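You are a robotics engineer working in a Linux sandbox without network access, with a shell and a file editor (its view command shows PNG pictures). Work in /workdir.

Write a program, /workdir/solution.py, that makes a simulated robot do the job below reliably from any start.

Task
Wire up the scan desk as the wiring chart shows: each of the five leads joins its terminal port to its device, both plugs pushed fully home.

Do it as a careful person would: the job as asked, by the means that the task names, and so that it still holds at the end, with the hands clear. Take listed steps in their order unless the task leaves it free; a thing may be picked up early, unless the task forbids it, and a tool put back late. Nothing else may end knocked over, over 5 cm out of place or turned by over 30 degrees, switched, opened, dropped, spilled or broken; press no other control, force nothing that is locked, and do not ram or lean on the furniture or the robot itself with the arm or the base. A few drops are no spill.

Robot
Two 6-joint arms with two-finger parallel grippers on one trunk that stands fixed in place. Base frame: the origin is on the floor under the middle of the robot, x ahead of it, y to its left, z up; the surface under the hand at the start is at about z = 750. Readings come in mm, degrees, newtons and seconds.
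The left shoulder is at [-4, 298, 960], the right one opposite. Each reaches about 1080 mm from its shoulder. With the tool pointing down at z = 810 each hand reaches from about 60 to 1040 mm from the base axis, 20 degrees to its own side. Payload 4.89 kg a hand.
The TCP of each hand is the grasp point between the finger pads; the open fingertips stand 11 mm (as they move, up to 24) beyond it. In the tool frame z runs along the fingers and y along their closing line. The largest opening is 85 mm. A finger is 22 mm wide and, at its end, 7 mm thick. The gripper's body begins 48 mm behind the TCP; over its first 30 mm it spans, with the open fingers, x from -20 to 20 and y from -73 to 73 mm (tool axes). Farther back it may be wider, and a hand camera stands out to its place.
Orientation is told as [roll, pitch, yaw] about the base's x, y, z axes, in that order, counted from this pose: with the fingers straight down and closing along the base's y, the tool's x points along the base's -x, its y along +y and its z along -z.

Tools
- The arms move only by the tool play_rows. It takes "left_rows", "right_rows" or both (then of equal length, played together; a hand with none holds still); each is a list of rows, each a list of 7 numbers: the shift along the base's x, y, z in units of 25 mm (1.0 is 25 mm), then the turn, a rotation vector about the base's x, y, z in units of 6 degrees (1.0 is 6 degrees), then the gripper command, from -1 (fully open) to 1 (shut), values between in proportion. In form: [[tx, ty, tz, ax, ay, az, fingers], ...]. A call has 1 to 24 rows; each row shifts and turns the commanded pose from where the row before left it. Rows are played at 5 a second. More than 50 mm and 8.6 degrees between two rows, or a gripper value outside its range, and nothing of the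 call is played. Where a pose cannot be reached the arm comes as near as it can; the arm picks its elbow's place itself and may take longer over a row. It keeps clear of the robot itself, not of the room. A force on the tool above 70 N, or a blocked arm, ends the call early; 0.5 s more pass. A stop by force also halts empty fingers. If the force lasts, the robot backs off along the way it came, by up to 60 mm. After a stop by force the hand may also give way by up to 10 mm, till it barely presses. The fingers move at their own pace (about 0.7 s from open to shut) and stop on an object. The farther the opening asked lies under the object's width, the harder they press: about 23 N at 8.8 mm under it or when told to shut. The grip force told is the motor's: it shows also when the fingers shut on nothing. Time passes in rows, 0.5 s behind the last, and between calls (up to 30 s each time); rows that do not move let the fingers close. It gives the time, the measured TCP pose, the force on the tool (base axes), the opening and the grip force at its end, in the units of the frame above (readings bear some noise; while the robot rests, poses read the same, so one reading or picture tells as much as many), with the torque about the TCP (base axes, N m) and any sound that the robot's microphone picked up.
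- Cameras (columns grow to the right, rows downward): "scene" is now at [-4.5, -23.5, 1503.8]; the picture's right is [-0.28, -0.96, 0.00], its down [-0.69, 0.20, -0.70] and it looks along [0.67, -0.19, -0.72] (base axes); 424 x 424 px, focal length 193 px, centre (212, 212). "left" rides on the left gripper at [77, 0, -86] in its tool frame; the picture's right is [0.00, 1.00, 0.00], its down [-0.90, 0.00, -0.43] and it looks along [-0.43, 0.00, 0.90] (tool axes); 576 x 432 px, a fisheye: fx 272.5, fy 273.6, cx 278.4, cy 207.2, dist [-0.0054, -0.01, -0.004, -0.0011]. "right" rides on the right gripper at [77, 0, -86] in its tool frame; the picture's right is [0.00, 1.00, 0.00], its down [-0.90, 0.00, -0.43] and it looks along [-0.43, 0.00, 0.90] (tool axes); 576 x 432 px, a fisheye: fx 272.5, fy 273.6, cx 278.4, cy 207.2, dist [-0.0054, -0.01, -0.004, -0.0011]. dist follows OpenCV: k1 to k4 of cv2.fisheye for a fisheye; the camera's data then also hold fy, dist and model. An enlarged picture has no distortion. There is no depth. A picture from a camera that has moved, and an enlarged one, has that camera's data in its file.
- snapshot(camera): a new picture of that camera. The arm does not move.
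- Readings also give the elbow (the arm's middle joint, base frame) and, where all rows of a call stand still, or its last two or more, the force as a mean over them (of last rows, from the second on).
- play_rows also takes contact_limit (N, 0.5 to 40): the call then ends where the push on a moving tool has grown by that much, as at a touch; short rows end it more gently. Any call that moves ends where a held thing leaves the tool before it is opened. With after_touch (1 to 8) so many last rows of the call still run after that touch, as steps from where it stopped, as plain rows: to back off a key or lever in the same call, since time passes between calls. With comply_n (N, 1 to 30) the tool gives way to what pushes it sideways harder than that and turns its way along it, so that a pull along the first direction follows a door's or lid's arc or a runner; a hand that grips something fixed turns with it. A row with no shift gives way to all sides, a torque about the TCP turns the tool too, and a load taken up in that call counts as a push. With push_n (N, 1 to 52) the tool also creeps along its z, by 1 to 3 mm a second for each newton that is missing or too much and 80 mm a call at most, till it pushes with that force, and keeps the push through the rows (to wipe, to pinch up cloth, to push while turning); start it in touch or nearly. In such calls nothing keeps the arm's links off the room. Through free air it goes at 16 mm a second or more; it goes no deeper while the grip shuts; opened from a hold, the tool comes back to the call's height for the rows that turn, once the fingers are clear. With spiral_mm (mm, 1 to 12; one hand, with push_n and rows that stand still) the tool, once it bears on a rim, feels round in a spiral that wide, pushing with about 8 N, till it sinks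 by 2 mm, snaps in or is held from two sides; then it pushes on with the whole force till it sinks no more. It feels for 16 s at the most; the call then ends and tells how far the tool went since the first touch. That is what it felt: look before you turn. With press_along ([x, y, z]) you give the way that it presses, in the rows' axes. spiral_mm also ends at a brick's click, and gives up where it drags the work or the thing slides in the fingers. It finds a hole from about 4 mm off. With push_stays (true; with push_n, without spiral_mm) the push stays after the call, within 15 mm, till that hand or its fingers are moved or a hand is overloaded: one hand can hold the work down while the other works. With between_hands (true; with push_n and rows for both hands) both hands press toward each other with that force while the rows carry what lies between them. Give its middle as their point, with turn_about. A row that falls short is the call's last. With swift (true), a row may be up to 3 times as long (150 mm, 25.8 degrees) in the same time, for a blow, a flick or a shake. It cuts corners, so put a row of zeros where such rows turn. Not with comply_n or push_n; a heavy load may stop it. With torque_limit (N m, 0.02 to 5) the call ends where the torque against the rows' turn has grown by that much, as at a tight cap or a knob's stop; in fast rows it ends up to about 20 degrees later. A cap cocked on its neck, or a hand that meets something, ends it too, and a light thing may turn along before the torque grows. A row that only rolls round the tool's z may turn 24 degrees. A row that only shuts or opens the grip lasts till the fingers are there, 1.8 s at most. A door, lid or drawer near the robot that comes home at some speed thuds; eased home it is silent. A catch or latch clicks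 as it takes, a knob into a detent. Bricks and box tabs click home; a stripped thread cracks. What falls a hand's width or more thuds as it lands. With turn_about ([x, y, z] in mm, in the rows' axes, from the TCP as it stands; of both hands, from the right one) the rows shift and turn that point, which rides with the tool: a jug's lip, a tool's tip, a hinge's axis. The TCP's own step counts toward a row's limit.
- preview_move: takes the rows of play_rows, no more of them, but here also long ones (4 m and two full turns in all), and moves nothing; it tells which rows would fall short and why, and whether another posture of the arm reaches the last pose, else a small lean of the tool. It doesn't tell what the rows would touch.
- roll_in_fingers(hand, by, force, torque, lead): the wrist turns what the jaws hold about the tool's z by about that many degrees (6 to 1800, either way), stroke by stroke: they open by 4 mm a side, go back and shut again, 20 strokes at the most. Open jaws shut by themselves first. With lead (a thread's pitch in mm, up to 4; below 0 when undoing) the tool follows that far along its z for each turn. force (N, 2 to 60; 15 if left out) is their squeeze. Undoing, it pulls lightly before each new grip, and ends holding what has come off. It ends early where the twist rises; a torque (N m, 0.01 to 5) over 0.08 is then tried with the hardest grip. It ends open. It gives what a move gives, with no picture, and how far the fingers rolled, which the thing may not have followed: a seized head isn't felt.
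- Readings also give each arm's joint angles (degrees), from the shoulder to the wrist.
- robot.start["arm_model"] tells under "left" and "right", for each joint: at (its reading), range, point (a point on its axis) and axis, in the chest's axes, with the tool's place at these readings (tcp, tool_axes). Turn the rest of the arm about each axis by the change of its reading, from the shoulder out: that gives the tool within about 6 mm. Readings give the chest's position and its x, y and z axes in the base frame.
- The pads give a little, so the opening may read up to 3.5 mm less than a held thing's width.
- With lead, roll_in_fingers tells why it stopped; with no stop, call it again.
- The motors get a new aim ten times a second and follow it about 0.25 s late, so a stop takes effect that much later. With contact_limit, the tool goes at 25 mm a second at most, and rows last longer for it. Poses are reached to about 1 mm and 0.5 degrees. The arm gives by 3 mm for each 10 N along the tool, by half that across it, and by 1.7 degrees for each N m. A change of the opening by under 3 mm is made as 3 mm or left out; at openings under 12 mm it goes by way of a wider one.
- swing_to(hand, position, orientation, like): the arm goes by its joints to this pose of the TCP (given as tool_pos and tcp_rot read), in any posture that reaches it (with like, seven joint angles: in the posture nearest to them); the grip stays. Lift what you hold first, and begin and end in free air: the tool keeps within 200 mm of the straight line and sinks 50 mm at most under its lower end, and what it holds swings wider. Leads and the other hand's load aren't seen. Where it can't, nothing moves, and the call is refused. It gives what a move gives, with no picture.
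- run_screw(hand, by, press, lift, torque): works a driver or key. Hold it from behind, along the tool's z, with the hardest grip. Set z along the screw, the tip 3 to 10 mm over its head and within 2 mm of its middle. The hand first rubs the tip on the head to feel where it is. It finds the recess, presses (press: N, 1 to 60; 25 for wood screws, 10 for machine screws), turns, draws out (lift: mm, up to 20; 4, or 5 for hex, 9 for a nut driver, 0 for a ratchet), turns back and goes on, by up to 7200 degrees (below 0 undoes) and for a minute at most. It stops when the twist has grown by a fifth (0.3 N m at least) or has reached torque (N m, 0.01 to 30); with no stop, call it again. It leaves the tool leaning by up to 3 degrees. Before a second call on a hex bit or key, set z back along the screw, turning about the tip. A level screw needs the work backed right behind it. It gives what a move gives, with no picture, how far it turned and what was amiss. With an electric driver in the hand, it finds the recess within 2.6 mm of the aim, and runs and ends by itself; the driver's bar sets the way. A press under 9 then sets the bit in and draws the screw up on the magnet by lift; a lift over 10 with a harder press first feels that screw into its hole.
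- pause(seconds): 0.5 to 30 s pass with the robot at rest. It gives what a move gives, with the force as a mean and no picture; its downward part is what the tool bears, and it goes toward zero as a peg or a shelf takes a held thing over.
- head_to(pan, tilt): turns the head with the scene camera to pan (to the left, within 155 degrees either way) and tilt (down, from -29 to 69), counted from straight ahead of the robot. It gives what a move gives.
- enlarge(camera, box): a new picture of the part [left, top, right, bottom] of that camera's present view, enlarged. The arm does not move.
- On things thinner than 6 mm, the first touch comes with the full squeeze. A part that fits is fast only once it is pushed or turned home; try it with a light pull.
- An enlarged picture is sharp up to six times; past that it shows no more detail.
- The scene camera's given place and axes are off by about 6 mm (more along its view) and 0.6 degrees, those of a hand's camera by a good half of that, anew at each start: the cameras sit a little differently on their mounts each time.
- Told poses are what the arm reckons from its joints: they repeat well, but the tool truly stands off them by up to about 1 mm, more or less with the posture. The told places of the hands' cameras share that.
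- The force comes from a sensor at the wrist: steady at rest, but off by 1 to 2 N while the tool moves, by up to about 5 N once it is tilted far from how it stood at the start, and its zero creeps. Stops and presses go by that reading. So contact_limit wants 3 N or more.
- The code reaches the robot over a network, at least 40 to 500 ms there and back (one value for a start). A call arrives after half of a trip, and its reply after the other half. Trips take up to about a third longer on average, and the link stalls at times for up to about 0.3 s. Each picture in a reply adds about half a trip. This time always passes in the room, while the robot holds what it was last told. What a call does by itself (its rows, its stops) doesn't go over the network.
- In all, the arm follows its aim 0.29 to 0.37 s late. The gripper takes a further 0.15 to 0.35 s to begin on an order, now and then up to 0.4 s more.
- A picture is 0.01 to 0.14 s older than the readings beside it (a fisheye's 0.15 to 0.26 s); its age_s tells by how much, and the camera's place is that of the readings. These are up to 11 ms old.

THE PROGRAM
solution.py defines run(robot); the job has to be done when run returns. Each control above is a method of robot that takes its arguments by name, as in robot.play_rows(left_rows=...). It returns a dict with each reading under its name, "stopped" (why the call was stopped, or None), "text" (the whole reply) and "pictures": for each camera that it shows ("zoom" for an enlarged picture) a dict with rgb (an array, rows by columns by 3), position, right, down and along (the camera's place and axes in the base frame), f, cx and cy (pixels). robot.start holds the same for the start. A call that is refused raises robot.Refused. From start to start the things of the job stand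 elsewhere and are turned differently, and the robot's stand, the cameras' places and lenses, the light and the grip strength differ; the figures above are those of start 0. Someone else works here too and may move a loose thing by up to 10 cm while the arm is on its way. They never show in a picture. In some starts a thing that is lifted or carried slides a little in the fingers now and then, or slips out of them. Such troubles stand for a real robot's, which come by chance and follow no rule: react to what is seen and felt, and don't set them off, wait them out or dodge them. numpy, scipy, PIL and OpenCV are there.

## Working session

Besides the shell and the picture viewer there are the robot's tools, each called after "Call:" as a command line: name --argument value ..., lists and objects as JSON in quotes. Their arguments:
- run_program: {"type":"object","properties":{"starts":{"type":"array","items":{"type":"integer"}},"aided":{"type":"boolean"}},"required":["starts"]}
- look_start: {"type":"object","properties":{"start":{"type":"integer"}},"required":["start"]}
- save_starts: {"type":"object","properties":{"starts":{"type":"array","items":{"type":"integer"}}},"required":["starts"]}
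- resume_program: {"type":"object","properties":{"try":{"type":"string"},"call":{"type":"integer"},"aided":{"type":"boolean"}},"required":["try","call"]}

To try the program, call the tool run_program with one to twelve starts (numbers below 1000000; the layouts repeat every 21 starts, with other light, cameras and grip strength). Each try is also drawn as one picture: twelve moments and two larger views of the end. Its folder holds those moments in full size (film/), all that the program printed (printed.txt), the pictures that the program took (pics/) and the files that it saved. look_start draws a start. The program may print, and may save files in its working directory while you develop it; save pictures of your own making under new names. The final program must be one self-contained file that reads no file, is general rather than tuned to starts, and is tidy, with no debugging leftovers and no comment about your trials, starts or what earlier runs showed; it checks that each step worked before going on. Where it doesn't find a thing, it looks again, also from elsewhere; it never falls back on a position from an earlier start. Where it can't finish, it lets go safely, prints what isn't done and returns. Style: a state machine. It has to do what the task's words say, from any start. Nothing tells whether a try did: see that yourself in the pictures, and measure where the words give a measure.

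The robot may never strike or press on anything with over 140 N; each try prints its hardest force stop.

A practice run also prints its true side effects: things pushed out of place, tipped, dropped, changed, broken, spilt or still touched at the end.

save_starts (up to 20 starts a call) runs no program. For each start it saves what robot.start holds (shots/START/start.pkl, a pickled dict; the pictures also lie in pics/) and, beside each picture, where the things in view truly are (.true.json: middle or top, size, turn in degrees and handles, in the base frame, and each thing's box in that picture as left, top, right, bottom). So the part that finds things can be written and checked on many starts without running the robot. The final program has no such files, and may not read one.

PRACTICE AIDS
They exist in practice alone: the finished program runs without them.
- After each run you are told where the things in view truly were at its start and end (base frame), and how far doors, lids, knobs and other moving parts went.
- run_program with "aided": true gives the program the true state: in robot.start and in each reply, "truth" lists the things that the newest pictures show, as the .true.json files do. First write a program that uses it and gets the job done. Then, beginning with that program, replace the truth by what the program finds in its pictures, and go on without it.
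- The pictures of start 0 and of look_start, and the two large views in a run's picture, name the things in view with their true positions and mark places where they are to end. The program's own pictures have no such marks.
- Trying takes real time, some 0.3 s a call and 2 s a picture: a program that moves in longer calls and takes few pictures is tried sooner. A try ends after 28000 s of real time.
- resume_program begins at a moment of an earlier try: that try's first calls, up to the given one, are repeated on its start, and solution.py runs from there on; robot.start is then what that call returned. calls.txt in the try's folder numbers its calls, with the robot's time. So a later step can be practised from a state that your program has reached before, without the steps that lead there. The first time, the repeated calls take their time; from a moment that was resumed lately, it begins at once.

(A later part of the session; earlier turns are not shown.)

```bash
cd /workdir && cat src/40_plugs.py
```

```text
# ---------------------------------------------------------------- plugs and cables

@dataclass
class Plug:
    """A plug's pose. place is the middle of its body's front; the axes point ahead, left and up."""
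    kind: Kind
    place: np.ndarray
    axes: np.ndarray

    @staticmethod
    def lying(kind, place, heading, roll=0.0):
        rise = kind.body[1 if roll else 2] / 2
        return Plug(kind, np.array([place[0], place[1], DESK_Z + rise]), turn(roll, 0, heading))

    def at(self, local):
        return self.place + np.asarray(local, float) @ self.axes.T

    def moved(self, change):
        """The plug shifted along and turned about its own axes, about its body's middle."""
        middle = np.array([-self.kind.body[0] / 2, 0.0, 0.0])
        axes = self.axes @ Rotation.from_rotvec(change[3:], degrees=True).as_matrix()
        return Plug(self.kind, self.at(middle + change[:3]) - axes @ middle, axes)

    def seen_from(self, position, axes):
        return Plug(self.kind, axes.T @ (self.place - position), axes.T @ self.axes)

    def carried_to(self, position, axes):
        return Plug(self.kind, position + axes @ self.place, axes @ self.axes)

    def angle_to(self, other):
        return float(np.degrees(Rotation.from_matrix(self.axes.T @ other.axes).magnitude()))

    @property
    def heading(self):
        return heading_of(self.axes[:, 0])

    @property
    def middle(self):
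        return self.at([-self.kind.body[0] / 2, 0, 0])

    @property
    def nose(self):
        return self.at([self.kind.tip[0], 0, 0])

    @property
    def tail(self):
        return self.at([-self.kind.body[0] - BOOT, 0, 0])

    @property
    def on_its_side(self):
        return not self.kind.round and abs(self.axes[2, 1]) > 0.7


@dataclass(eq=False)
class Lead:
    row: int                                        # of the chart
    colour: tuple
    other_colours: list
    kind: Kind
    sockets: list                                   # the left one first
    loose: list = field(default_factory=list)       # its plugs that were last seen lying about

    @property
    def empty_sockets(self):
        return [socket for socket in self.sockets if not socket.filled]

    def pairs(self):
        """Which loose plug goes to which socket, as (socket, plug), such that the ends don't cross."""
        if len(self.loose) == len(self.empty_sockets):
            return list(zip(self.empty_sockets, sorted(self.loose, key=lambda plug: -plug.tail[1])))
        return [(min(self.empty_sockets, key=lambda socket: np.linalg.norm(socket.place - plug.place)), plug)
                for plug in self.loose]


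def rod(start, end, start_width, end_width):
    angles = np.linspace(0, 2 * np.pi, 24, endpoint=False)
    return np.array([[x, width / 2 * np.cos(a), width / 2 * np.sin(a)]
                     for x, width in ((start, start_width), (end, end_width)) for a in angles])


def body_corners(kind, inset=0.0):
    """Points whose hull is a plug's body, in the plug's axes."""
    length, width, height = np.array(kind.body) - 2 * inset
    if kind.round:
        return rod(-inset, -inset - length, width, width)
    return np.array([[x, y, z] for x in (-inset, -inset - length)
                     for y in (-width / 2, width / 2) for z in (-height / 2, height / 2)])


def plug_pattern(view, plug, reach):
    """How a plug would look on a map of the desk at 1 mm to a cell: weights for its inside and its rim."""
    def drawn(local):
        flat = view.on_plane(view.project(plug.at(local)), plug.middle, Z) - plug.middle
        image = np.zeros((2 * reach + 1, 2 * reach + 1), np.uint8)
        cv2.fillConvexPoly(image, cv2.convexHull(np.round((flat[:, :2] + reach) * 16).astype(np.int32)), 1, shift=4)
        return image

    rear = -plug.kind.body[0]
    body, boot = drawn(body_corners(plug.kind, 0.8)), drawn(rod(rear, rear - BOOT - 3, 6, 2))
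    cable = drawn(rod(rear, rear - BOOT - 12, 7, 14))
    near, far = (cv2.dilate(body, cv2.getStructuringElement(cv2.MORPH_ELLIPSE, (n, n))) for n in (3, 11))
    rim, boot = far & ~near & ~cable & 1, boot & ~body & 1
    return (0.85 * body / body.sum() + 0.15 * boot / max(boot.sum(), 1) - rim / rim.sum()).astype(np.float32)


def find_plugs(view, lead, middle, size):
    """The lead's plugs that lie on a piece of the desk, as (score, plug), the surest first."""
    middle = np.array([middle[0], middle[1], DESK_Z + lead.kind.body[2] / 2])
    points = grid(middle, X, Y, size, 1.0)
    own = view.sample(points, view.coloured([lead.colour]))
    covered = view.sample(points, view.coloured(lead.other_colours))
    image = np.maximum(own, 0.5 * covered)
    headings = np.arange(-180, 180, 8)
    scores = []
    for heading in headings:
        plug = Plug.lying(lead.kind, middle + turn(0, 0, heading) @ [lead.kind.body[0] / 2, 0, 0], heading)
        scores.append(cv2.filter2D(image, -1, plug_pattern(view, plug, 44), borderType=cv2.BORDER_CONSTANT))
    best, choice = np.max(scores, axis=0), np.argmax(scores, axis=0)
    found = []
    for _ in range(3):
        _, score, _, (u, v) = cv2.minMaxLoc(best)
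        heading = headings[choice[v, u]]
        plug = Plug.lying(lead.kind, points[v, u] + turn(0, 0, heading) @ [lead.kind.body[0] / 2, 0, 0], heading)
        if score > 0.5 and view.shows(np.array([plug.nose, plug.tail])).all():
            found.append((score, plug))
        for along in (-12, 0, 12):
            cv2.circle(best, tuple(int(c) for c in (u, v) + along * plug.axes[:2, 0]), 11, 0.0, -1)
    return found


def outline_edges(view, lead, plug, reach):
    """Points of the body's outline, their outward directions in the picture, and where its edge is seen.

    The edge is where the lead's colour falls off most steeply. Also gives the share of the outline that is on it.
    """
    rounding = 1.5
    corners = body_corners(plug.kind, rounding)
    pixels = view.project(plug.at(corners))
    hull = cv2.convexHull(pixels.astype(np.float32), returnPoints=False).ravel()
    scale = view.scale(plug.middle)
    points, normals = [], []
    for a, b in zip(hull, np.roll(hull, -1)):
        side = pixels[b] - pixels[a]
        length = np.linalg.norm(side)
        count = int(length * scale / 0.8 + 0.6)
        for share in (np.arange(count) + 0.5) / max(count, 1):
            points.append(corners[a] + share * (corners[b] - corners[a]))
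            normals.append(np.array([side[1], -side[0]]) / length)
    points, normals = np.array(points), np.array(normals)
    steps = np.arange(-reach - 0.7, reach + 0.75, 0.1)
    scales = ((plug.at(points) - view.position) @ view.axes[2] / view.focal[0])[:, None]
    lines = (view.project(plug.at(points))[:, None] + normals[:, None] * ((steps + rounding) / scales)[..., None])
    own, other, tint = (cv2.remap(image, *lines.astype(np.float32).transpose(2, 0, 1), cv2.INTER_LINEAR) for image in (
        view.coloured([lead.colour]), view.coloured(lead.other_colours), view.tint(lead.colour)))
    steps = steps[7:-7]
    is_edge = (own[:, :-14] > 0.5) & (tint[:, 14:] < 0.55 * tint[:, :-14])
    fall = np.where(is_edge, (tint[:, 5:-9] - tint[:, 9:-5]) * (1 - 0.5 * np.abs(steps) / reach), 0)
    offset = steps[np.argmax(fall, axis=1)]
    edges = view.project(plug.at(points)) + normals * offset[:, None] / scales
    open_view = (other.max(axis=1) < 0.5) & view.shows(plug.at(points), 4)
    seen = (fall.max(axis=1) > 0) & open_view
    share = np.sum(seen & (np.abs(offset) < 0.6)) / max(open_view.sum(), 0.5 * len(points))
    return points[seen], normals[seen] * scales[seen], edges[seen], share


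def fit_plug(views, lead, guess, spread, reaches=(5.0, 3.0, 1.5, 1.0)):
    """The pose near a guess whose outline fits the views, and the share of the outline that does.

    spread tells how far off the guess may be, along and about the plug's own axes.
    """
    change = np.zeros(6)
    for reach in reaches:
        edges = [outline_edges(view, lead, guess.moved(change), reach) for view in views]

        def residuals(values):
            plug = guess.moved(values)
            misses = np.concatenate([np.sum((view.project(plug.at(points)) - seen) * normals, axis=1)
                                     for view, (points, normals, seen, _) in zip(views, edges)]) / (reach / 5)
            return np.concatenate([0.5 * np.sign(misses) * np.sqrt(np.log1p(misses ** 2)), values / spread])

        change = least_squares(residuals, change, x_scale=np.minimum(spread, 2), max_nfev=12).x
    plug = guess.moved(change)
    return plug, float(np.mean([outline_edges(view, lead, plug, 1.0)[3] for view in views]))


def fit_lying_plug(views, lead, rough):
    """Fit a plug that lies flat or on its side: right on the desk, unless it is plainly propped up."""
    free = np.array([8.0, 8.0, 1.5, 0.1 if lead.kind.round else 3.0, 4.0, 15.0])
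    fits = [fit_plug(views, lead, Plug.lying(lead.kind, rough.place, rough.heading, roll), free)
            for roll in ((0,) if lead.kind.round else (0, 90))]
    plug, share = max(fits, key=lambda fit: fit[1] - 0.04 * fit[0].on_its_side)
    flat = Plug.lying(lead.kind, plug.place, plug.heading, 90 * plug.on_its_side)
    if plug.on_its_side or plug.middle[2] - flat.middle[2] > 1.8 or plug.axes[2, 2] < np.cos(np.radians(7)):
        return plug, share
    return fit_plug(views, lead, flat, ON_THE_DESK, (2.0, 1.0))[0], share


def trace_cable(view, lead, plug, length):
    """Points along a plug's cable, 4 mm apart, from its boot on."""
    mask = view.coloured([lead.colour])
    point, heading = np.array([*plug.tail[:2], DESK_Z + CABLE / 2]), plug.heading + 180
    path = [point]
    while len(path) * 4 < length:
        turns = np.arange(-30.0, 31.0, 3.0)
        ahead = np.stack([np.cos(np.radians(heading + turns)), np.sin(np.radians(heading + turns)), 0 * turns], -1)
        fan = point + ahead[:, None] * np.arange(2.0, 15.0)[None, :, None]
        cover = view.sample(fan, mask).mean(axis=1)
        if cover.max() < 0.3:
            break
        best = np.argmax(np.convolve(cover, np.ones(5) / 5, "same") - np.abs(turns) / 600)
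        point, heading = point + 4 * ahead[best], heading + turns[best]
        path.append(point)


# ---------------------------------------------------------------- where the fingers can go

@dataclass
class Hold:
    """A pose of the hand around something of a given width, with the opening to get there."""
    position: np.ndarray
    axes: np.ndarray
    width: float
    opening: float
    floor: float = 0.0          # what is lower than this over the desk is passed over

    def finger_points(self):
        """Points that fill the room which the fingers need, with a margin, to come down and to shut."""
        points = [[x, side * y, FINGER_TIP - up]
                  for up in (-1, 1, 3, 5, 8, 11, 14, 18, 22, 26, 30, 35, 40, 45, 50)
                  for y in np.arange(self.width / 2 + 2, self.opening / 2 + (9.1 if up < 6 else 15.1), 1.5)
                  for x in np.arange(-12.5, 13, 2.5) for side in (-1, 1)]
        points = self.position + np.array(points) @ self.axes.T
        return points[points[:, 2] > DESK_Z + max(self.floor, 1.0)]


class Clutter:
    """Where the leads lie around one plug, going by their colours in views from two sides."""

    def __init__(self, views, plug, own, leads):
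        self.views, self.plug, self.own, self.leads = views, plug, own, leads
        self.half_height = plug.kind.body[1 if plug.on_its_side else 2] / 2
        self.outlines = [np.zeros(view.rgb.shape[:2], np.uint8) for view in views]
        for view, outline in zip(views, self.outlines):
            corners = view.project(plug.at(body_corners(plug.kind, -1.0)))
            cv2.fillConvexPoly(outline, cv2.convexHull(np.round(corners).astype(np.int32)), 1)

    def occupied(self, points, leads):
        """Which points lie within one of these leads. Only a lead that hangs from a socket can be high up."""
        on_plug = np.array([view.sample(points[None], outline)[0] > 0
                            for view, outline in zip(self.views, self.outlines)])
        hidden = on_plug & (points[:, 2] < self.plug.middle[2] + self.half_height)
        found = np.zeros(len(points), bool)
        for lead in leads:
            seen = np.array([view.sample(points[None], view.coloured([lead.colour]))[0] > 0.5 for view in self.views])
            if lead is self.own:
                seen &= ~on_plug
            possible = points[:, 2] < DESK_Z + 20
            for socket in lead.sockets:
                possible |= socket.filled & (np.linalg.norm(points - socket.place, axis=1) < 190)
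            found |= possible & seen.any(axis=0) & (seen | hidden).all(axis=0)
        return found

    def crowding(self, hold):
        return int(self.occupied(hold.finger_points(), self.leads).sum())

    def cover(self, height):
        """Where along the plug, from the front of its body, another lead passes over it within some height."""
        kind = self.plug.kind
        along = np.arange(-kind.body[0] - BOOT, kind.tip[0], 1.0)
        tops = np.where((along < 0) & (along > -kind.body[0]), self.half_height, 2.5)
        others = [lead for lead in self.leads if lead is not self.own]
        return along[np.any([self.occupied(self.plug.at(along[:, None] * X) + (tops + rise)[:, None] * Z, others)
                             for rise in np.arange(0.0, height + 1, 2.0)], axis=0)]


def working_holds(plug):
    """Holds from which a plug can be pushed home: leaning back, with the fingers behind the body's front."""
    axes = tool_axes(0, -TILT, plug.heading)
    position = plug.place - HOLD_BEHIND * (turn(0, 0, plug.heading) @ X)
    position[2] = plug.middle[2] - plug.kind.body[2] / 2 + HOLD_RISE
    return [Hold(position, axes, plug.kind.body[1], plug.kind.body[1] + slack) for slack in (12.0, 6.0)]


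def moving_holds(plug, cable):
    """Holds that are only good for shifting a plug, the firmest first, as (hold, how far along the plug)."""
    def upright(point, heading, rise, width, floor=0.0):
        yaw = wrap(heading) if abs(wrap(heading)) <= 90 else wrap(heading + 180)
        position = np.array([point[0], point[1], DESK_Z + rise + FINGER_TIP])
        return Hold(position, tool_axes(0, 0, yaw), width, max(width + 7, 14.0), floor)

    length, width = plug.kind.body[0], plug.kind.body[2 if plug.on_its_side else 1]
    raised = max(plug.middle[2] - DESK_Z - plug.kind.body[1 if plug.on_its_side else 2] / 2, 0.0)
    spots = sorted(np.arange(-length - 4, 5.0, 3.0), key=lambda along: abs(along + length / 2))
    holds = [(upright(plug.at(along * X), plug.heading, rise, width, floor), along)
             for rise, floor in ((1.0 + raised, 0.0), (CABLE + 0.3, 8.5)) for along in spots]
    for index in range(1, len(cable) - 3):
        behind, ahead = cable[index + 3], cable[max(index - 3, 0)]
        holds.append((upright((behind + ahead + 2 * cable[index]) / 4, heading_of(ahead - behind), 0.0, CABLE + 2),
                      -length - BOOT - 4.0 * index))
    return holds
```

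```bash
cd /workdir && cat src/50_arm.py src/60_job.py
```

```text
# ---------------------------------------------------------------- the arms

def enlarge(robot, camera, whole, points):
    """An enlarged picture around some points; whole is the camera's present full view."""
    pixels = whole.project(points).reshape(-1, 2)
    side = int(np.clip(np.ptp(pixels, axis=0).max(), whole.size.min() / 6, whole.size.min()))
    corner = np.clip((pixels.min(0) + pixels.max(0) - side) / 2, 0, whole.size - side).astype(int)
    box = [int(value) for value in (*corner, *(corner + side))]
    reply = robot.enlarge(camera=camera, box=box)
    Arm.robot_last = reply  # DBG
    return reply["pictures"]["zoom"]


class Arm:
    """One arm with its gripper and camera. It keeps track of the pose that it was last told."""

    FULLY_OPEN = 85.0
    # The corners of the fingers, the knuckles, the gripper's body and the camera, in the tool's axes.
    CORNERS = np.array([[x, side * y, z] for side in (-1, 1) for x, y, z in (
        (11, 22, 24), (-11, 22, 24), (20, 52, -40), (-20, 52, -40), (-53, 25, -78), (-53, 25, -122),
        (88, 22, -78), (101, 22, -106))], float)

    def __init__(self, robot, side):
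        self.robot, self.side, self.reading = robot, side, robot.start
        self.base = np.array([60.0, 420.0 if side == "left" else -420.0, 960.0])
        self.aim, self.aim_axes = self.position, self.axes
        self.opening = self.FULLY_OPEN
        self.mount = np.zeros(6)
        self.desk_colour = None
        self.heard = ""
        self.whole = View(robot.start["pictures"][side])
        self.lens = self.axes.T @ (self.whole.position - self.position)
        self.lens_axes = self.whole.axes @ self.axes

    @property
    def position(self):
        return np.array(self.reading[self.side + "_tool_pos"], float)

    @property
    def axes(self):
        return tool_axes(*self.reading[self.side + "_tcp_rot"])

    @property
    def force(self):
        return np.array(self.reading[self.side + "_wrist_force"], float)

    @property
    def width(self):
        return float(self.reading[self.side + "_width"])

    def reaches(self, position, axes):
        """Whether the wrist, 242 mm behind the TCP, is within the span of the arm's two long links."""
        x, y, z = position - 242 * axes[:, 2] - self.base
        return np.hypot(np.sqrt(max(x * x + y * y - 134 ** 2, 0)) - 100, z) < 797

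    def play(self, steps, **options):
        """Play steps of (shift, rotation vector). Returns why they were stopped, or None."""
        fingers = 1 - 2 * self.opening / self.FULLY_OPEN
        for first in range(0, len(steps), 24):
            batch = steps[first:first + 24]
            rows = [[*map(float, shift / 25), *map(float, twist / 6), float(fingers)] for shift, twist in batch]
            self.reading = self.robot.play_rows(**{self.side + "_rows": rows}, **options)
            self.heard += "".join(line for line in self.reading["text"].splitlines() if line.startswith("heard"))
            for shift, twist in batch:
                self.aim = self.aim + shift
                self.aim_axes = Rotation.from_rotvec(twist, degrees=True).as_matrix() @ self.aim_axes
            dbg_play(self, len(batch), options)  # DBG
            if self.reading["stopped"]:
                self.aim, self.aim_axes = self.position, self.axes
                return self.reading["stopped"]
        return None

    def steps_to(self, poses, pace):
        steps, position, axes = [], self.aim, self.aim_axes
        for next_position, next_axes in poses:
            shift = next_position - position
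            twist = Rotation.from_matrix(next_axes @ axes.T).as_rotvec(degrees=True)
            count = int(np.ceil(max(np.linalg.norm(shift) / pace, np.linalg.norm(twist) / 8) - 1e-3))
            steps += [(shift / count, twist / count) for _ in range(count)]
            position, axes = next_position, next_axes
        return steps

    def move(self, *poses, pace=45.0, rest=0):
        """Go through poses in free air, then stand still for some rows."""
        stopped = self.play(self.steps_to(poses, pace) + [(np.zeros(3), np.zeros(3))] * rest)
        if stopped:
            raise Trouble(f"the {self.side} arm was stopped: {stopped}")
        if np.linalg.norm(self.position - self.aim) > 12:
            self.aim, self.aim_axes = self.position, self.axes
            raise Trouble(f"the {self.side} arm fell short of its aim")

    def shift(self, offset, pace=45.0, rest=0):
        self.move((self.aim + offset, self.aim_axes), pace=pace, rest=rest)

    def feel(self, offset, limit, pace=3.0):
        """Go slowly until something pushes back. True if it did; the aim then stays where the hand got to."""
        start, axes = self.aim, self.aim_axes
        touched = self.play(self.steps_to([(start + offset, axes)], pace), contact_limit=limit)
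        if touched:
            self.aim, self.aim_axes = start + offset * ((self.position - start) @ offset) / (offset @ offset), axes
        return bool(touched)

    def relax(self):
        """Stop pressing: aim at where the hand is."""
        self.play([(self.position - self.aim, np.zeros(3)), (np.zeros(3), np.zeros(3))])

    def grip(self, opening):
        self.opening = opening
        self.play([(np.zeros(3), np.zeros(3))] * 2)

    def viewpoint(self, target, axes, distance, lean):
        """The pose from which the camera sees a target, lean degrees from the tool's z toward the fingers."""
        sight = axes @ [-np.sin(np.radians(lean)), 0.0, np.cos(np.radians(lean))]
        return target - distance * sight - axes @ self.lens, axes

    def look(self, points):
        """An enlarged picture that shows these points."""
        self.whole.position = self.position + self.axes @ (self.lens + self.mount[:3])
        self.whole.axes = self.lens_axes @ self.axes.T
        view = View(enlarge(self.robot, self.side, self.whole, points), self.axes).mounted(self.mount)
        view.desk_colour = self.desk_colour
        dbg_view(view)  # DBG
        return view


# ---------------------------------------------------------------- the job

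class Job:
    """The state machine. Each state is a method that returns the next state, or None at the end."""

    HEAD_POSES = ((-8, 35), (-22, 33), (8, 37))                     # (pan, tilt), one after the other
    STRIPS = (140.0, -200.0, -540.0)                                # the desk is surveyed in strips along y
    MEASURING_TURNS = ((45, 0), (22, 35), (22, -35), (8, 0))        # the tool's (tilt, yaw)
    WORK_OPENING = 50.0                                             # the fingers are then out of the camera's way
    STANDOFF = 24.0                                                 # from here the hole shows over the plug's nose
    POKES = ((0, 0), (0, 2), (0, -2), (2, 0), (-2, 0), (0, 4), (0, -4))     # (left, up) from where the hole is seen
    MOST_FAILURES = 7                                               # for one socket
    MOST_SHIFTS = 4                                                 # of one plug, in a row
    MOST_LOOKS = 4                                                  # at the sockets and the chart, or at the result

    def __init__(self, robot):
        self.robot = robot
        self.arms = (Arm(robot, "left"), Arm(robot, "right"))
        self.scene = self.desk_colour = self.chart = None
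        self.sockets, self.leads = [], []
        self.inward = X                                             # into the sockets
        self.looks = self.overviews = self.checks = self.shifts = self.pokes = 0
        # What is being worked on:
        self.arm = self.arms[1]
        self.lead = self.socket = self.plug = self.clutter = self.hold = self.hole = None
        self.held = None                                            # the plug in the tool's axes
        self.held_look = None                                       # the same by its outline alone, to tell a slip by

    def run(self):
        state = self.survey
        while state:
            dbg("==", state.__name__, self.socket and self.sockets.index(self.socket))  # DBG
            if self.arm.reading["time"] > DBG_TIME and state == self.choose: state = self.finish  # DBG
            try:
                state = state()
            except (Trouble, self.robot.Refused) as trouble:
                print(f"{state.__name__}: {trouble}")
                dbg("!!", trouble)  # DBG
                state = None if state == self.finish else self.finish if state == self.recover else self.recover

    # -- the room

    def depth(self, points):
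        """How far points lie behind the devices' fronts; negative before them."""
        return (points - self.sockets[0].place) @ self.inward

    def possible(self, arm, position, axes):
        """Whether an arm reaches a pose, with its hand clear of the devices and the desk."""
        corners = position + Arm.CORNERS @ axes.T
        depth, rise = self.depth(corners), corners[:, 2] - DESK_Z
        return arm.reaches(position, axes) and np.all(
            (rise > -1) & ((depth < -3) | ((depth < 45) & (rise > DEVICE_RISE))))

    def seated(self, socket, gap=None):
        """The pose of a plug in a socket, or with its nose a gap before it."""
        back = 0.0 if gap is None else socket.kind.tip[0] + gap
        return Plug(socket.kind, socket.place - back * self.inward, turn(0, 0, heading_of(self.inward)))

    def arms_for(self, plug):
        """The arms that can hold a plug in this pose, the one at work first."""
        hold = working_holds(plug)[0]
        return sorted((arm for arm in self.arms if arm.reaches(hold.position + 10 * self.inward, hold.axes)),
                      key=lambda arm: arm is not self.arm)

    # -- moving and looking

    def travel(self, arm, position, axes, rest=0):
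        """Take an empty hand somewhere, over the plugs and cables."""
        height = DESK_Z + 100
        poses = [(arm.aim + max(height - arm.aim[2], 0) * Z, arm.aim_axes),
                 (position + max(height - position[2], 0) * Z, axes), (position, axes)]
        arm.move(*poses, rest=rest)

    def park(self, arm):
        home = np.array([450.0, 480.0 if arm.side == "left" else -750.0, 1100.0])
        if np.linalg.norm(arm.aim - home) > 15:
            self.travel(arm, home, tool_axes())

    def put_to_work(self, arm):
        for other in self.arms:
            if other is not arm:
                self.park(other)
        self.arm, arm.opening = arm, self.WORK_OPENING

    def look_down(self, target, heading, roll, distance, half):
        """Look at a piece of the desk from beside and behind a heading, as steeply as there is room for."""
        yaw = np.clip(heading if abs(heading) <= 90 else wrap(heading + 180), -45, 45)
        for tilt in (15, 25, 35, 45):
            for share in (1.0, 0.5, 0.0):
                pose = self.arm.viewpoint(target, tool_axes(roll, -tilt, yaw * share), distance, 5)
                if self.possible(self.arm, *pose):
                    self.travel(self.arm, *pose, rest=2)
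                    return self.arm.look(grid(target, pose[1][:, 0], pose[1][:, 1], (2 * half, 2 * half), half))
        raise Trouble("the hand can't get to a place to look from")

    def turn_head(self, attempt):
        pan, tilt = self.HEAD_POSES[attempt % len(self.HEAD_POSES)]
        self.robot.head_to(pan=pan, tilt=tilt)
        self.scene = View(self.robot.snapshot(camera="scene")["pictures"]["scene"])

    def scene_view(self, points):
        view = View(enlarge(self.robot, "scene", self.scene, points))
        view.desk_colour = self.desk_colour
        dbg_view(view)  # DBG
        return view

    def desk_views(self):
        for arm in self.arms:
            self.park(arm)
        return [self.scene_view(grid(np.array([780.0, y, DESK_Z + 20]), X, Y, (400, 400), 200))
                for y in self.STRIPS]

    def loose_plugs(self, view, lead, middle, size):
        """What find_plugs finds, without the devices and the plugs that are in their sockets."""
        taken = [view.on_plane(view.project(self.seated(socket).middle), (DESK_Z + 5) * Z, Z)
                 for socket in lead.sockets if socket.filled]
        return [(score, plug) for score, plug in find_plugs(view, lead, middle, size)
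                if self.depth(plug.middle) < 5 and all(np.linalg.norm(plug.middle - place) > 25 for place in taken)]

    # -- states: getting to know the desk

    def survey(self):
        """Find the row of sockets and the chart with the head's camera."""
        self.turn_head(self.looks)
        self.looks += 1
        views = self.desk_views()
        self.sockets = socket_row(views)
        if len(self.sockets) < 2 * LEAD_COUNT:
            raise Trouble(f"only {len(self.sockets)} sockets are seen")
        middle = np.mean([socket.place for socket in self.sockets], axis=0)
        self.desk_colour = views[1].median_colour(grid(middle - [160, 0, SOCKET_RISE], X, Y, (200, 300), 5))
        for y in (0.0, -400.0, 400.0):
            wide = self.scene_view(grid(np.array([middle[0] + 200, y, DESK_Z + 250]), Y, Z, (800, 400), 200))
            bars = chart_bars(wide)
            if bars:
                left, right = (np.mean([bar[side] for bar in bars], axis=0) for side in (0, 1))
                frame = np.array([left - 0.95 * (right - left), right + 0.95 * (right - left)])
                close = self.scene_view(wide.position + 1000 * wide.rays(frame))
                bars = chart_bars(close)
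                if bars:
                    self.chart = [(bar[2], [chart_label(close, bars, row, side) for side in (0, 1)])
                                  for row, bar in enumerate(bars)]
                    return self.measure
        raise Trouble("the wiring chart is not seen")

    def measure(self):
        """See the sockets from several sides with both hands, which also shows how their cameras sit."""
        places = np.array([socket.place for socket in self.sockets])
        shots = []
        for index, arm in enumerate(self.arms):
            self.put_to_work(arm)
            own = [place for place in places if arm.reaches(place - 20 * X, tool_axes(0, -TILT, 0))]
            targets = np.linspace(own[0], own[-1], max(len(own), 5))
            for count, target in enumerate(targets if arm.side == "left" else targets[::-1]):
                poses = (arm.viewpoint(target, tool_axes(0, -tilt, yaw), 260, 22 - 0.3 * tilt)
                         for tilt, yaw in np.roll(self.MEASURING_TURNS, -count, axis=0))
                pose = next((pose for pose in poses if arm.reaches(*pose)), None)
                if pose:
                    self.travel(arm, *pose, rest=2)
                    view = arm.look(grid(target, pose[1][:, 1], Z, (260, 20), 10))
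                    shots.append((index, view, first_sightings(view, self.sockets)))
            arm.desk_colour = np.median([view.median_colour(grid(view.on_plane(view.size / 2, places[0], Z) - [
                70, 0, SOCKET_RISE], X, Y, (80, 200), 5)) for owner, view, _ in shots if owner == index], axis=0)
        places, mounts, _ = adjust(shots, places, np.zeros((2, 6)))

        inward = np.cross(places[0] - places[-1], Z) / np.linalg.norm(places[0] - places[-1])
        votes = [[] for _ in places]
        for owner, view, sightings in shots:
            view.mounted(mounts[owner])
            sightings.clear()
            for index, place in enumerate(places):
                score, seen, kind = match_socket(view, place, inward, KINDS, 3.0)
                if score > 0.85 and view.shows(place, 14 / view.scale(place)):
                    sightings.append((index, view.project(seen)))
                    whole = view.shows(grid(place + LABEL_RISE * Z, Y, Z, (76, 16), 4)).all()
                    votes[index].append((kind, whole - view.rays(view.project(place)) @ -inward, view))
        if not all(votes):
            raise Trouble("the hands' cameras did not see every socket")
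        places, mounts, errors = adjust(shots, places, mounts)
        dbg("mounts", mounts[0], mounts[1], "errors", np.sort(errors)[-3:], "x", places[:, 0], "y", places[:, 1], "z", places[:, 2])  # DBG
        if np.percentile(errors, 80) > 1.0:
            raise Trouble("the views of the sockets don't agree")

        self.inward = np.cross(places[0] - places[-1], Z) / np.linalg.norm(places[0] - places[-1])
        for arm, mount in zip(self.arms, mounts):
            arm.mount = mount
        for socket, place, seen in zip(self.sockets, places, votes):
            kinds = [kind for kind, _, _ in seen]
            socket.place, socket.kind = place, max(KINDS, key=kinds.count)
            socket.label = socket_label(max(seen, key=lambda vote: vote[1])[2], place, self.inward)
        return self.read_chart

    def read_chart(self):
        """Match the chart's words to the sockets' labels; that tells which lead joins which two."""
        words = [word for _, pair in self.chart for word in pair]
        scores = np.array([[likeness(word, socket.label) for socket in self.sockets] for word in words])
        rows, columns = linear_sum_assignment(scores, maximize=True)
        dbg("chart", columns, scores[rows, columns] * 100, [c for c, _ in self.chart])  # DBG
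        colours = [colour for colour, _ in self.chart]
        leads = []
        for row, colour in enumerate(colours):
            sockets = [self.sockets[index] for index in sorted(columns[2 * row:2 * row + 2])]
            if sockets[0].kind is not sockets[1].kind or scores[rows, columns][2 * row:2 * row + 2].min() < 0.5:
                raise Trouble(f"row {row + 1} of the chart doesn't match the sockets")
            leads.append(Lead(row + 1, colour, colours[:row] + colours[row + 1:], sockets[0].kind, sockets))
        # Short spans go first, so that the long ones come to lie around them.
        self.leads = sorted(leads, key=lambda lead: np.linalg.norm(lead.sockets[0].place - lead.sockets[1].place))
        return self.overview

    def overview(self):
        """Find all loose plugs with the head's camera."""
        if self.overviews:
            self.turn_head(self.overviews)
        self.overviews += 1
        views = self.desk_views()
        for lead in self.leads:
            found = [item for view, y in zip(views, self.STRIPS)
                     for item in self.loose_plugs(view, lead, np.array([760.0, y]), (400, 480))]
            lead.loose = []
            for score, plug in sorted(found, key=lambda item: -item[0]):
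                dbg("  ", lead.row, score, dbg_plug(plug))  # DBG
                if len(lead.loose) < len(lead.empty_sockets) and all(
                        np.linalg.norm(plug.middle - other.middle) > 15 for other in lead.loose):
                    lead.loose.append(plug)
        return self.choose
```

```bash
cd /workdir && cat src/70_work.py
```

```text
    # -- states: taking up a plug

    def choose(self):
        """Pick the next plug and socket, such that its cable won't come to hang over plugs that are still loose."""
        def cost(task):
            lead, socket, plug = task
            buried = sum(abs(other.middle[1] - socket.place[1]) < 30 for each in self.leads for other in each.loose
                         if other is not plug)
            return (buried + 0.6 * socket.failures + 0.1 * self.leads.index(lead) + 0.3 * (lead is not self.lead)
                    + np.linalg.norm(socket.place - plug.place) / 1000)

        waiting = [socket for socket in self.sockets if not socket.filled and socket.failures < self.MOST_FAILURES]
        if not waiting:
            return self.check
        tasks = [(lead, socket, plug) for lead in self.leads for socket, plug in lead.pairs() if socket in waiting]
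        if not tasks:
            for socket in waiting:
                socket.failures += 1
            return self.overview
        self.lead, self.socket, self.plug = min(tasks, key=cost)
        self.shifts = self.pokes = 0
        return self.inspect

    def inspect(self):
        """Look at the plug from two sides, and decide whether it can be taken as it lies."""
        lead, able = self.lead, self.arms_for(self.seated(self.socket))
        near = self.arms_for(Plug.lying(lead.kind, self.plug.place, 0.0))
        if not able or not near:
            raise Trouble("the plug or its socket is out of reach")
        self.put_to_work(next((arm for arm in near if arm in able), near[0]))
        inner = 1 if self.arm.side == "left" else -1

        wide = self.look_down(self.plug.middle - 15 * self.inward, self.plug.heading, 14 * inner, 310, 130)
        found = [plug for _, plug in self.loose_plugs(wide, lead, self.plug.middle, (320, 320))]
        unseen = [plug for plug in lead.loose if not wide.shows(plug.middle, 60)]
        lead.loose = (found + [plug for plug in unseen if all(
            np.linalg.norm(plug.middle - other.middle) > 40 for other in found)])[:len(lead.empty_sockets)]
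        dbg("   wide", wide.number, [dbg_plug(p) for p in found])  # DBG
        rough = next((plug for socket, plug in lead.pairs() if socket is self.socket), None)
        if rough is None:
            raise Trouble("the plug is not where it was seen")

        close = self.look_down(rough.tail, rough.heading, -18 * inner, 200, 68)
        self.plug, share = fit_lying_plug([wide, close], lead, rough)
        lead.loose = [plug for plug in lead.loose if plug is not rough]
        dbg("   fit", close.number, dbg_plug(self.plug), share); dbg_truth(self.arm, lead, self.plug)  # DBG
        if share < 0.45:
            raise Trouble("what was taken for the plug doesn't have its shape")
        lead.loose.append(self.plug)
        self.clutter = Clutter([wide, close], self.plug, lead, self.leads)
        self.hold = self.free_hold() if self.arm in able else None
        return self.take if self.hold else self.shift_plug

    def free_hold(self):
        """A working hold on the plug for which there is room, or None."""
        plug, cover = self.plug, self.clutter.cover(36)
        dbg("   cover", cover, [self.clutter.crowding(h) for h in working_holds(self.plug)], [bool(self.possible(self.arm, h.position, h.axes)) for h in working_holds(self.plug)])  # DBG
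        if plug.on_its_side or abs(plug.heading) > 70 or np.any(cover > -plug.kind.body[0]):
            return None
        return next((hold for hold in working_holds(plug) if self.clutter.crowding(hold) <= 2
                     and self.possible(self.arm, hold.position, hold.axes)), None)

    def hover(self, hold):
        """Stop over a hold and make sure that the plug is still there. Returns how far it lies from its place."""
        self.arm.opening = self.WORK_OPENING
        self.travel(self.arm, hold.position + 45 * Z, hold.axes, rest=2)
        view = self.arm.look(self.plug.at(body_corners(self.plug.kind, -14.0)))
        plug, share = fit_plug([view], self.lead, self.plug, ON_THE_DESK, (3.0, 1.5, 1.0))
        dbg("   hover", view.number, dbg_plug(plug), share)  # DBG
        if share < 0.4 or np.linalg.norm(plug.middle - self.plug.middle) > 3:
            raise Trouble("the plug is no longer where it was")
        return plug.middle - self.plug.middle

    def close_on(self, hold, to_desk=False):
        """Come down to a hold, feeling for things in the way, and shut the fingers."""
        arm = self.arm
        arm.opening = hold.opening
        arm.move((hold.position + 30 * Z, hold.axes), rest=1)
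        touched = arm.feel(-24 * Z, 6.0, pace=5.0) or arm.feel(-(9 if to_desk else 6) * Z, 3.5, pace=1.5)
        if touched:
            if arm.position[2] - hold.position[2] > 2.0:
                raise Trouble("the fingers met something on their way down")
            arm.shift(0.6 * Z)
        elif to_desk:
            arm.shift(2 * Z)
        arm.grip(0.0)

    def take(self):
        """Grip the plug for plugging in, and see how it sits between the fingers."""
        arm, plug = self.arm, self.plug
        self.hold.position += self.hover(self.hold)
        self.close_on(self.hold)
        # The pads have centred the plug and squared it up.
        pitch = -np.degrees(np.arcsin(plug.axes[2, 0]))
        self.held = Plug(plug.kind, plug.place, turn(0, pitch, heading_of(-arm.axes[:, 0]))).seen_from(
            arm.position, arm.axes)
        self.held.place[1] = 0.0
        self.lead.loose = [other for other in self.lead.loose if other is not plug]
        view = self.look_at_held()
        self.held = self.fit_held(view, self.held, ON_THE_DESK)
        self.held_look = self.fit_held(view, self.held, IN_THE_FINGERS)
        return self.press if self.depth(plug.nose) > 2 and plug.place[2] > DESK_Z + 30 else self.carry

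    def free_spot(self, along, covered_ahead):
        """A pose near the plug where it would lie well, with room around it."""
        plug, wide = self.plug, self.clutter.views[0]
        points = grid(np.array([*plug.middle[:2], DESK_Z + CABLE / 2]), X, Y, (400, 400), 1.0)
        own = wide.sample(points, wide.coloured([self.lead.colour])) > 0.5
        own &= np.linalg.norm(points - plug.tail, axis=-1) > 75
        taken = own | (wide.sample(points, wide.coloured(self.lead.other_colours)) > 0.5) | ~wide.shows(points)
        room = cv2.distanceTransform((~taken).astype(np.uint8), cv2.DIST_L2, 3)
        able = self.arms_for(self.seated(self.socket))
        anchors = [socket.place for socket in self.lead.sockets if socket.filled]
        ends = [socket.place[1] for socket in (self.sockets[-1], self.sockets[0])]
        on_cable = along < -plug.kind.body[0] - BOOT
        best, spot = -np.inf, None
        for heading in {np.clip(goal, plug.heading - 80, plug.heading + 80) for goal in (-25.0, 0.0, 25.0)}:
            for shift in grid(np.zeros(3), X, Y, (240, 240), 10.0).reshape(-1, 3):
                goal = Plug.lying(plug.kind, plug.place + shift, heading)
                line = goal.at(np.linspace(-plug.kind.body[0] - 6, 4, 6)[:, None] * X)
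                cells = np.round(line - points[0, 0]).astype(int)
                back = -shift @ plug.axes[:, 0]
                if not (-270 < self.depth(goal.tail) and self.depth(goal.nose) < -35
                        and ends[0] - 40 < goal.middle[1] < ends[1] + 60
                        and all(np.linalg.norm(goal.tail - anchor) < 340 for anchor in anchors)):
                    continue
                merit = (min(room[cells[:, 1], cells[:, 0]].min(), 34.0) - 0.04 * np.linalg.norm(shift)
                         - 0.05 * abs(wrap(heading - plug.heading))
                         - 0.4 * max(45 - back, 0) * covered_ahead - 0.3 * max(-back, 0) * on_cable)
                if merit > best:
                    arms = self.arms_for(goal)
                    merit -= 50 * (self.arm not in arms) + 20 * all(arm not in able for arm in arms)
                    merit -= 0.1 * abs(goal.place[1] - self.socket.place[1]) * (self.arm not in able)
                    if merit > best or spot is None:
                        best, spot = merit, goal
        dbg("   spot", best, spot and dbg_plug(spot))  # DBG
        if spot is None:
            raise Trouble("there is no free spot for the plug")
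        return spot

    def shift_plug(self):
        """Lay a plug that is hemmed in, or lies badly, down again where it can be taken."""
        arm, plug = self.arm, self.plug
        self.shifts += 1
        if self.shifts > self.MOST_SHIFTS:
            raise Trouble("the plug can't be laid free")
        cover, cable = self.clutter.cover(4), trace_cable(self.clutter.views[0], self.lead, plug, 90)
        holds = [(hold, along) for hold, along in moving_holds(plug, cable)
                 if self.possible(arm, hold.position + Z, hold.axes)]
        if not holds:
            raise Trouble("the hand can't get to the plug")
        crowding = [self.clutter.crowding(hold) + 5 * np.sum(np.abs(cover - along) < 12) for hold, along in holds]
        free = [index for index in np.argsort(np.maximum(crowding, 2), kind="stable")
                if crowding[index] <= max(min(crowding), 2) + 10 * self.socket.failures]
        hold, along = holds[free[(3 * self.socket.failures) % len(free)]]
        dbg("   holds", list(map(int, crowding)), "take", along, hold.position, hold.floor)  # DBG
        on_cable = along < -plug.kind.body[0] - BOOT
        spot = self.free_spot(along, bool(np.any(cover > along)))

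        hold.position += self.hover(hold)
        self.close_on(hold, to_desk=on_cable)
        if not 1.0 < arm.width < hold.width + 5:
            raise Trouble(f"the fingers shut to {arm.width:.1f} mm, not on the lead")

        ahead = spot.axes[:, 0]
        yaw = heading_of(-hold.axes[:, 0])
        held_heading = yaw if abs(wrap(yaw - plug.heading)) < 90 else yaw + 180
        axes = turn(0, 0, spot.heading - held_heading) @ hold.axes
        if plug.on_its_side and not on_cable:
            roll = 50.0 if arm.side == "right" else -50.0
            axes = Rotation.from_rotvec(roll * ahead * np.sign(ahead[0]), degrees=True).as_matrix() @ axes
        pinch = spot.place + along * ahead
        pinch[2] = arm.aim[2] - FINGER_TIP + 5
        end = pinch - (FINGER_TIP - 5) * axes[:, 2]
        start = arm.aim - 30 * plug.axes[:, 0] * bool(np.any(cover > along))
        arm.move((start + 4 * Z, hold.axes), (start + 18 * Z, hold.axes),
                 (end + 18 * Z + 20 * on_cable * ahead, axes), pace=14.0)
        arm.feel(end + 0.5 * Z - arm.aim, 4.0, pace=4.0)
        arm.grip(hold.opening + 3)
        arm.shift(-40 * axes[:, 2], pace=15.0)
        self.lead.loose = [spot if other is plug else other for other in self.lead.loose]
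        self.plug = spot
        return self.inspect

    # -- states: plugging in

    def tool_for(self, plug):
        """The pose of the hand that puts the held plug in this pose."""
        axes = plug.axes @ self.held.axes.T
        return plug.place - axes @ self.held.place, axes

    def lift_to(self, goal):
        """Take the held plug up, over the other leads and down to a pose."""
        arm = self.arm
        poses = [self.held.carried_to(arm.aim, arm.aim_axes), Plug(goal.kind, goal.place.copy(), goal.axes)]
        clear = arm.aim - max(self.depth(poses[0].nose) + 3, 0) * self.inward
        for plug in poses:
            plug.place -= max(self.depth(plug.nose) + 45, 0) * self.inward
            plug.place[2] = self.socket.place[2] + 22
        arm.move((clear, arm.aim_axes), (clear + 15 * Z, arm.aim_axes), *map(self.tool_for, (*poses, goal)),
                 pace=20.0, rest=2)

    def carry(self):
        self.lift_to(self.seated(self.socket, self.STANDOFF))
        return self.aim

    def look_at_held(self, *also):
        arm = self.arm
        if abs(arm.width - self.held.kind.body[1]) > 1.5:
            raise Trouble(f"the fingers are {arm.width:.1f} mm apart, which is not the plug's width")
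        plug = self.held.carried_to(arm.position, arm.axes)
        return arm.look(np.vstack([plug.at(body_corners(plug.kind, -12.0)), *also]))

    def fit_held(self, view, guess, spread):
        """The plug's pose in the tool's axes, near a guess in the same axes."""
        arm = self.arm
        plug, share = fit_plug([view], self.lead, guess.carried_to(arm.position, arm.axes), spread)
        dbg("   held", view.number, "guess", dbg_plug(guess.carried_to(arm.position, arm.axes)), "fit", dbg_plug(plug), share); dbg_truth(arm, self.lead, plug)  # DBG
        if share < 0.4:
            raise Trouble("the plug is not seen well between the fingers")
        return plug.seen_from(arm.position, arm.axes)

    def aim(self):
        """See the plug and the hole in one picture, and allow for a slip in the fingers."""
        socket, before = self.socket, self.held_look
        view = self.look_at_held(socket.place + 10 * Z)
        score, hole, _ = match_socket(view, socket.place, self.inward, [socket.kind], 2.5,
                                      np.array(socket.kind.hole) + 4)
        self.hole = hole if score > 0.92 and np.linalg.norm(hole - socket.place) < 1.5 else socket.place
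        now = self.fit_held(view, before, IN_THE_FINGERS)
        slip, sight = now.middle - before.middle, before.middle - self.arm.lens
        across = np.linalg.norm(np.cross(slip, sight)) / np.linalg.norm(sight)
        dbg("   hole", score, hole - socket.place, "slip", slip, across, now.angle_to(before))  # DBG
        if across > 0.8 or np.linalg.norm(slip) > 3.0 or now.angle_to(before) > 4.0:
            self.held = self.held.seen_from(before.place, before.axes).carried_to(now.place, now.axes)
            self.held_look = now
        return self.line_up

    def line_up(self):
        """Bring the plug's nose right before the hole, going by where the hand really is."""
        arm, goal = self.arm, self.seated(self.socket, 2.5)
        left, up = self.POKES[self.pokes]
        goal.place += self.hole - self.socket.place + left * goal.axes[:, 1] + up * Z
        position, axes = self.tool_for(goal)
        arm.move((position - 3 * self.inward, axes), pace=6.0, rest=1)
        arm.shift(position - arm.position, rest=1)
        dbg("   off", self.held.carried_to(arm.position, arm.axes).nose - self.hole, "poke", self.pokes)  # DBG
        return self.press

    def press(self):
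        """Push in small steps until the plug snaps home. If it meets the plate instead, draw back and aim again."""
        arm, zero = self.arm, self.arm.force
        arm.heard = ""
        for step in (5.0, *[1.5] * 12):
            arm.play([(step / 2 * self.inward, np.zeros(3))] * 2)
            depth = self.depth(self.held.carried_to(arm.position, arm.axes).nose)
            force = (zero - arm.force) @ self.inward
            dbg("   push", depth, force)  # DBG
            if "snap" in arm.heard:
                return self.release
            if force > (25 if depth > 3 else 13):
                break
        arm.shift(arm.position - arm.aim - (depth + self.STANDOFF) * self.inward, pace=5.0, rest=2)
        self.pokes += 1
        if self.pokes == len(self.POKES):
            raise Trouble("the plug doesn't go into the hole")
        return self.aim

    def release(self):
        """Give the plug a last push and let go of it."""
        arm = self.arm
        arm.play([(1.2 * self.inward, np.zeros(3))])
        dbg("   pressed nose", self.held.carried_to(arm.position, arm.axes).nose - self.socket.place)  # DBG
        arm.relax()
        self.socket.filled, self.held = True, None
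        arm.grip(self.socket.kind.body[1] + 9)
        arm.shift(-45 * arm.aim_axes[:, 2], pace=15.0)
        return self.choose

    # -- states: after trouble, and at the end

    def recover(self):
        """Lay back what the hand holds and get clear, then start over with the plug."""
        arm = self.arm
        if not self.leads:
            return self.survey if self.looks < self.MOST_LOOKS else self.finish
        if self.socket:
            self.socket.failures += 1
        if self.held:
            plug = self.held.carried_to(arm.position, arm.axes)
            if arm.width > 2 and plug.place[2] > DESK_Z + 20:
                plug = Plug.lying(plug.kind, self.plug.place - max(self.depth(self.plug.nose) + 20, 0) * self.inward,
                                  self.plug.heading)
                self.lift_to(Plug(plug.kind, plug.place + 15 * Z, plug.axes))
                arm.feel(-15 * Z, 4.0)
            self.lead.loose.append(Plug.lying(plug.kind, plug.place, plug.heading))
            self.held = None
        if arm.opening == 0:
            arm.grip(max(arm.width + 8, 14.0))
        arm.shift(-40 * arm.aim_axes[:, 2], pace=15.0)
        return self.choose

    def see_seated(self, lead, socket):
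        """The plug that is seen in a socket, or None."""
        seat = self.seated(socket)
        self.put_to_work(self.arms_for(seat)[0])
        for roll in (0, 15, -15):
            view = self.look_down(seat.middle, 0.0, roll, 200, 40)
            plug, share = fit_plug([view], lead, seat, IN_A_SOCKET, (8.0, 5.0, 3.0, 1.5, 1.0))
            dbg("   seated", view.number, self.sockets.index(socket), plug.place - seat.place, dbg_plug(plug), share); dbg_truth(self.arm, lead, plug)  # DBG
            if share > 0.45:
                return plug
        return None

    def check(self):
        """Look at every socket: its plug has to be fully home. What isn't is done again."""
        self.checks += 1
        for socket in self.sockets[::-1] if self.arm.side == "right" else self.sockets:
            lead = next(lead for lead in self.leads if socket in lead.sockets)
            plug = self.see_seated(lead, socket)
            socket.filled = plug is not None and self.depth(plug.place) > -2.0
            if plug and not socket.filled and self.checks < self.MOST_LOOKS:
                self.lead, self.socket, self.plug, self.pokes = lead, socket, plug, 0
                self.hold = working_holds(plug)[0]
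                return self.take
        open_sockets = [socket for socket in self.sockets if not socket.filled and socket.failures < self.MOST_FAILURES]
        return self.overview if open_sockets and self.checks < self.MOST_LOOKS else self.finish

    def finish(self):
        for arm in self.arms:
            self.park(arm)
        if not self.leads:
            print("Not done: the sockets and the chart could not be made out, so nothing is plugged in.")
        for lead in self.leads:
            if lead.empty_sockets:
                print(f"Not done: {len(lead.empty_sockets)} plug(s) of the lead in row {lead.row} of the chart.")
        return None


def run(robot):
    Job(robot).run()
```

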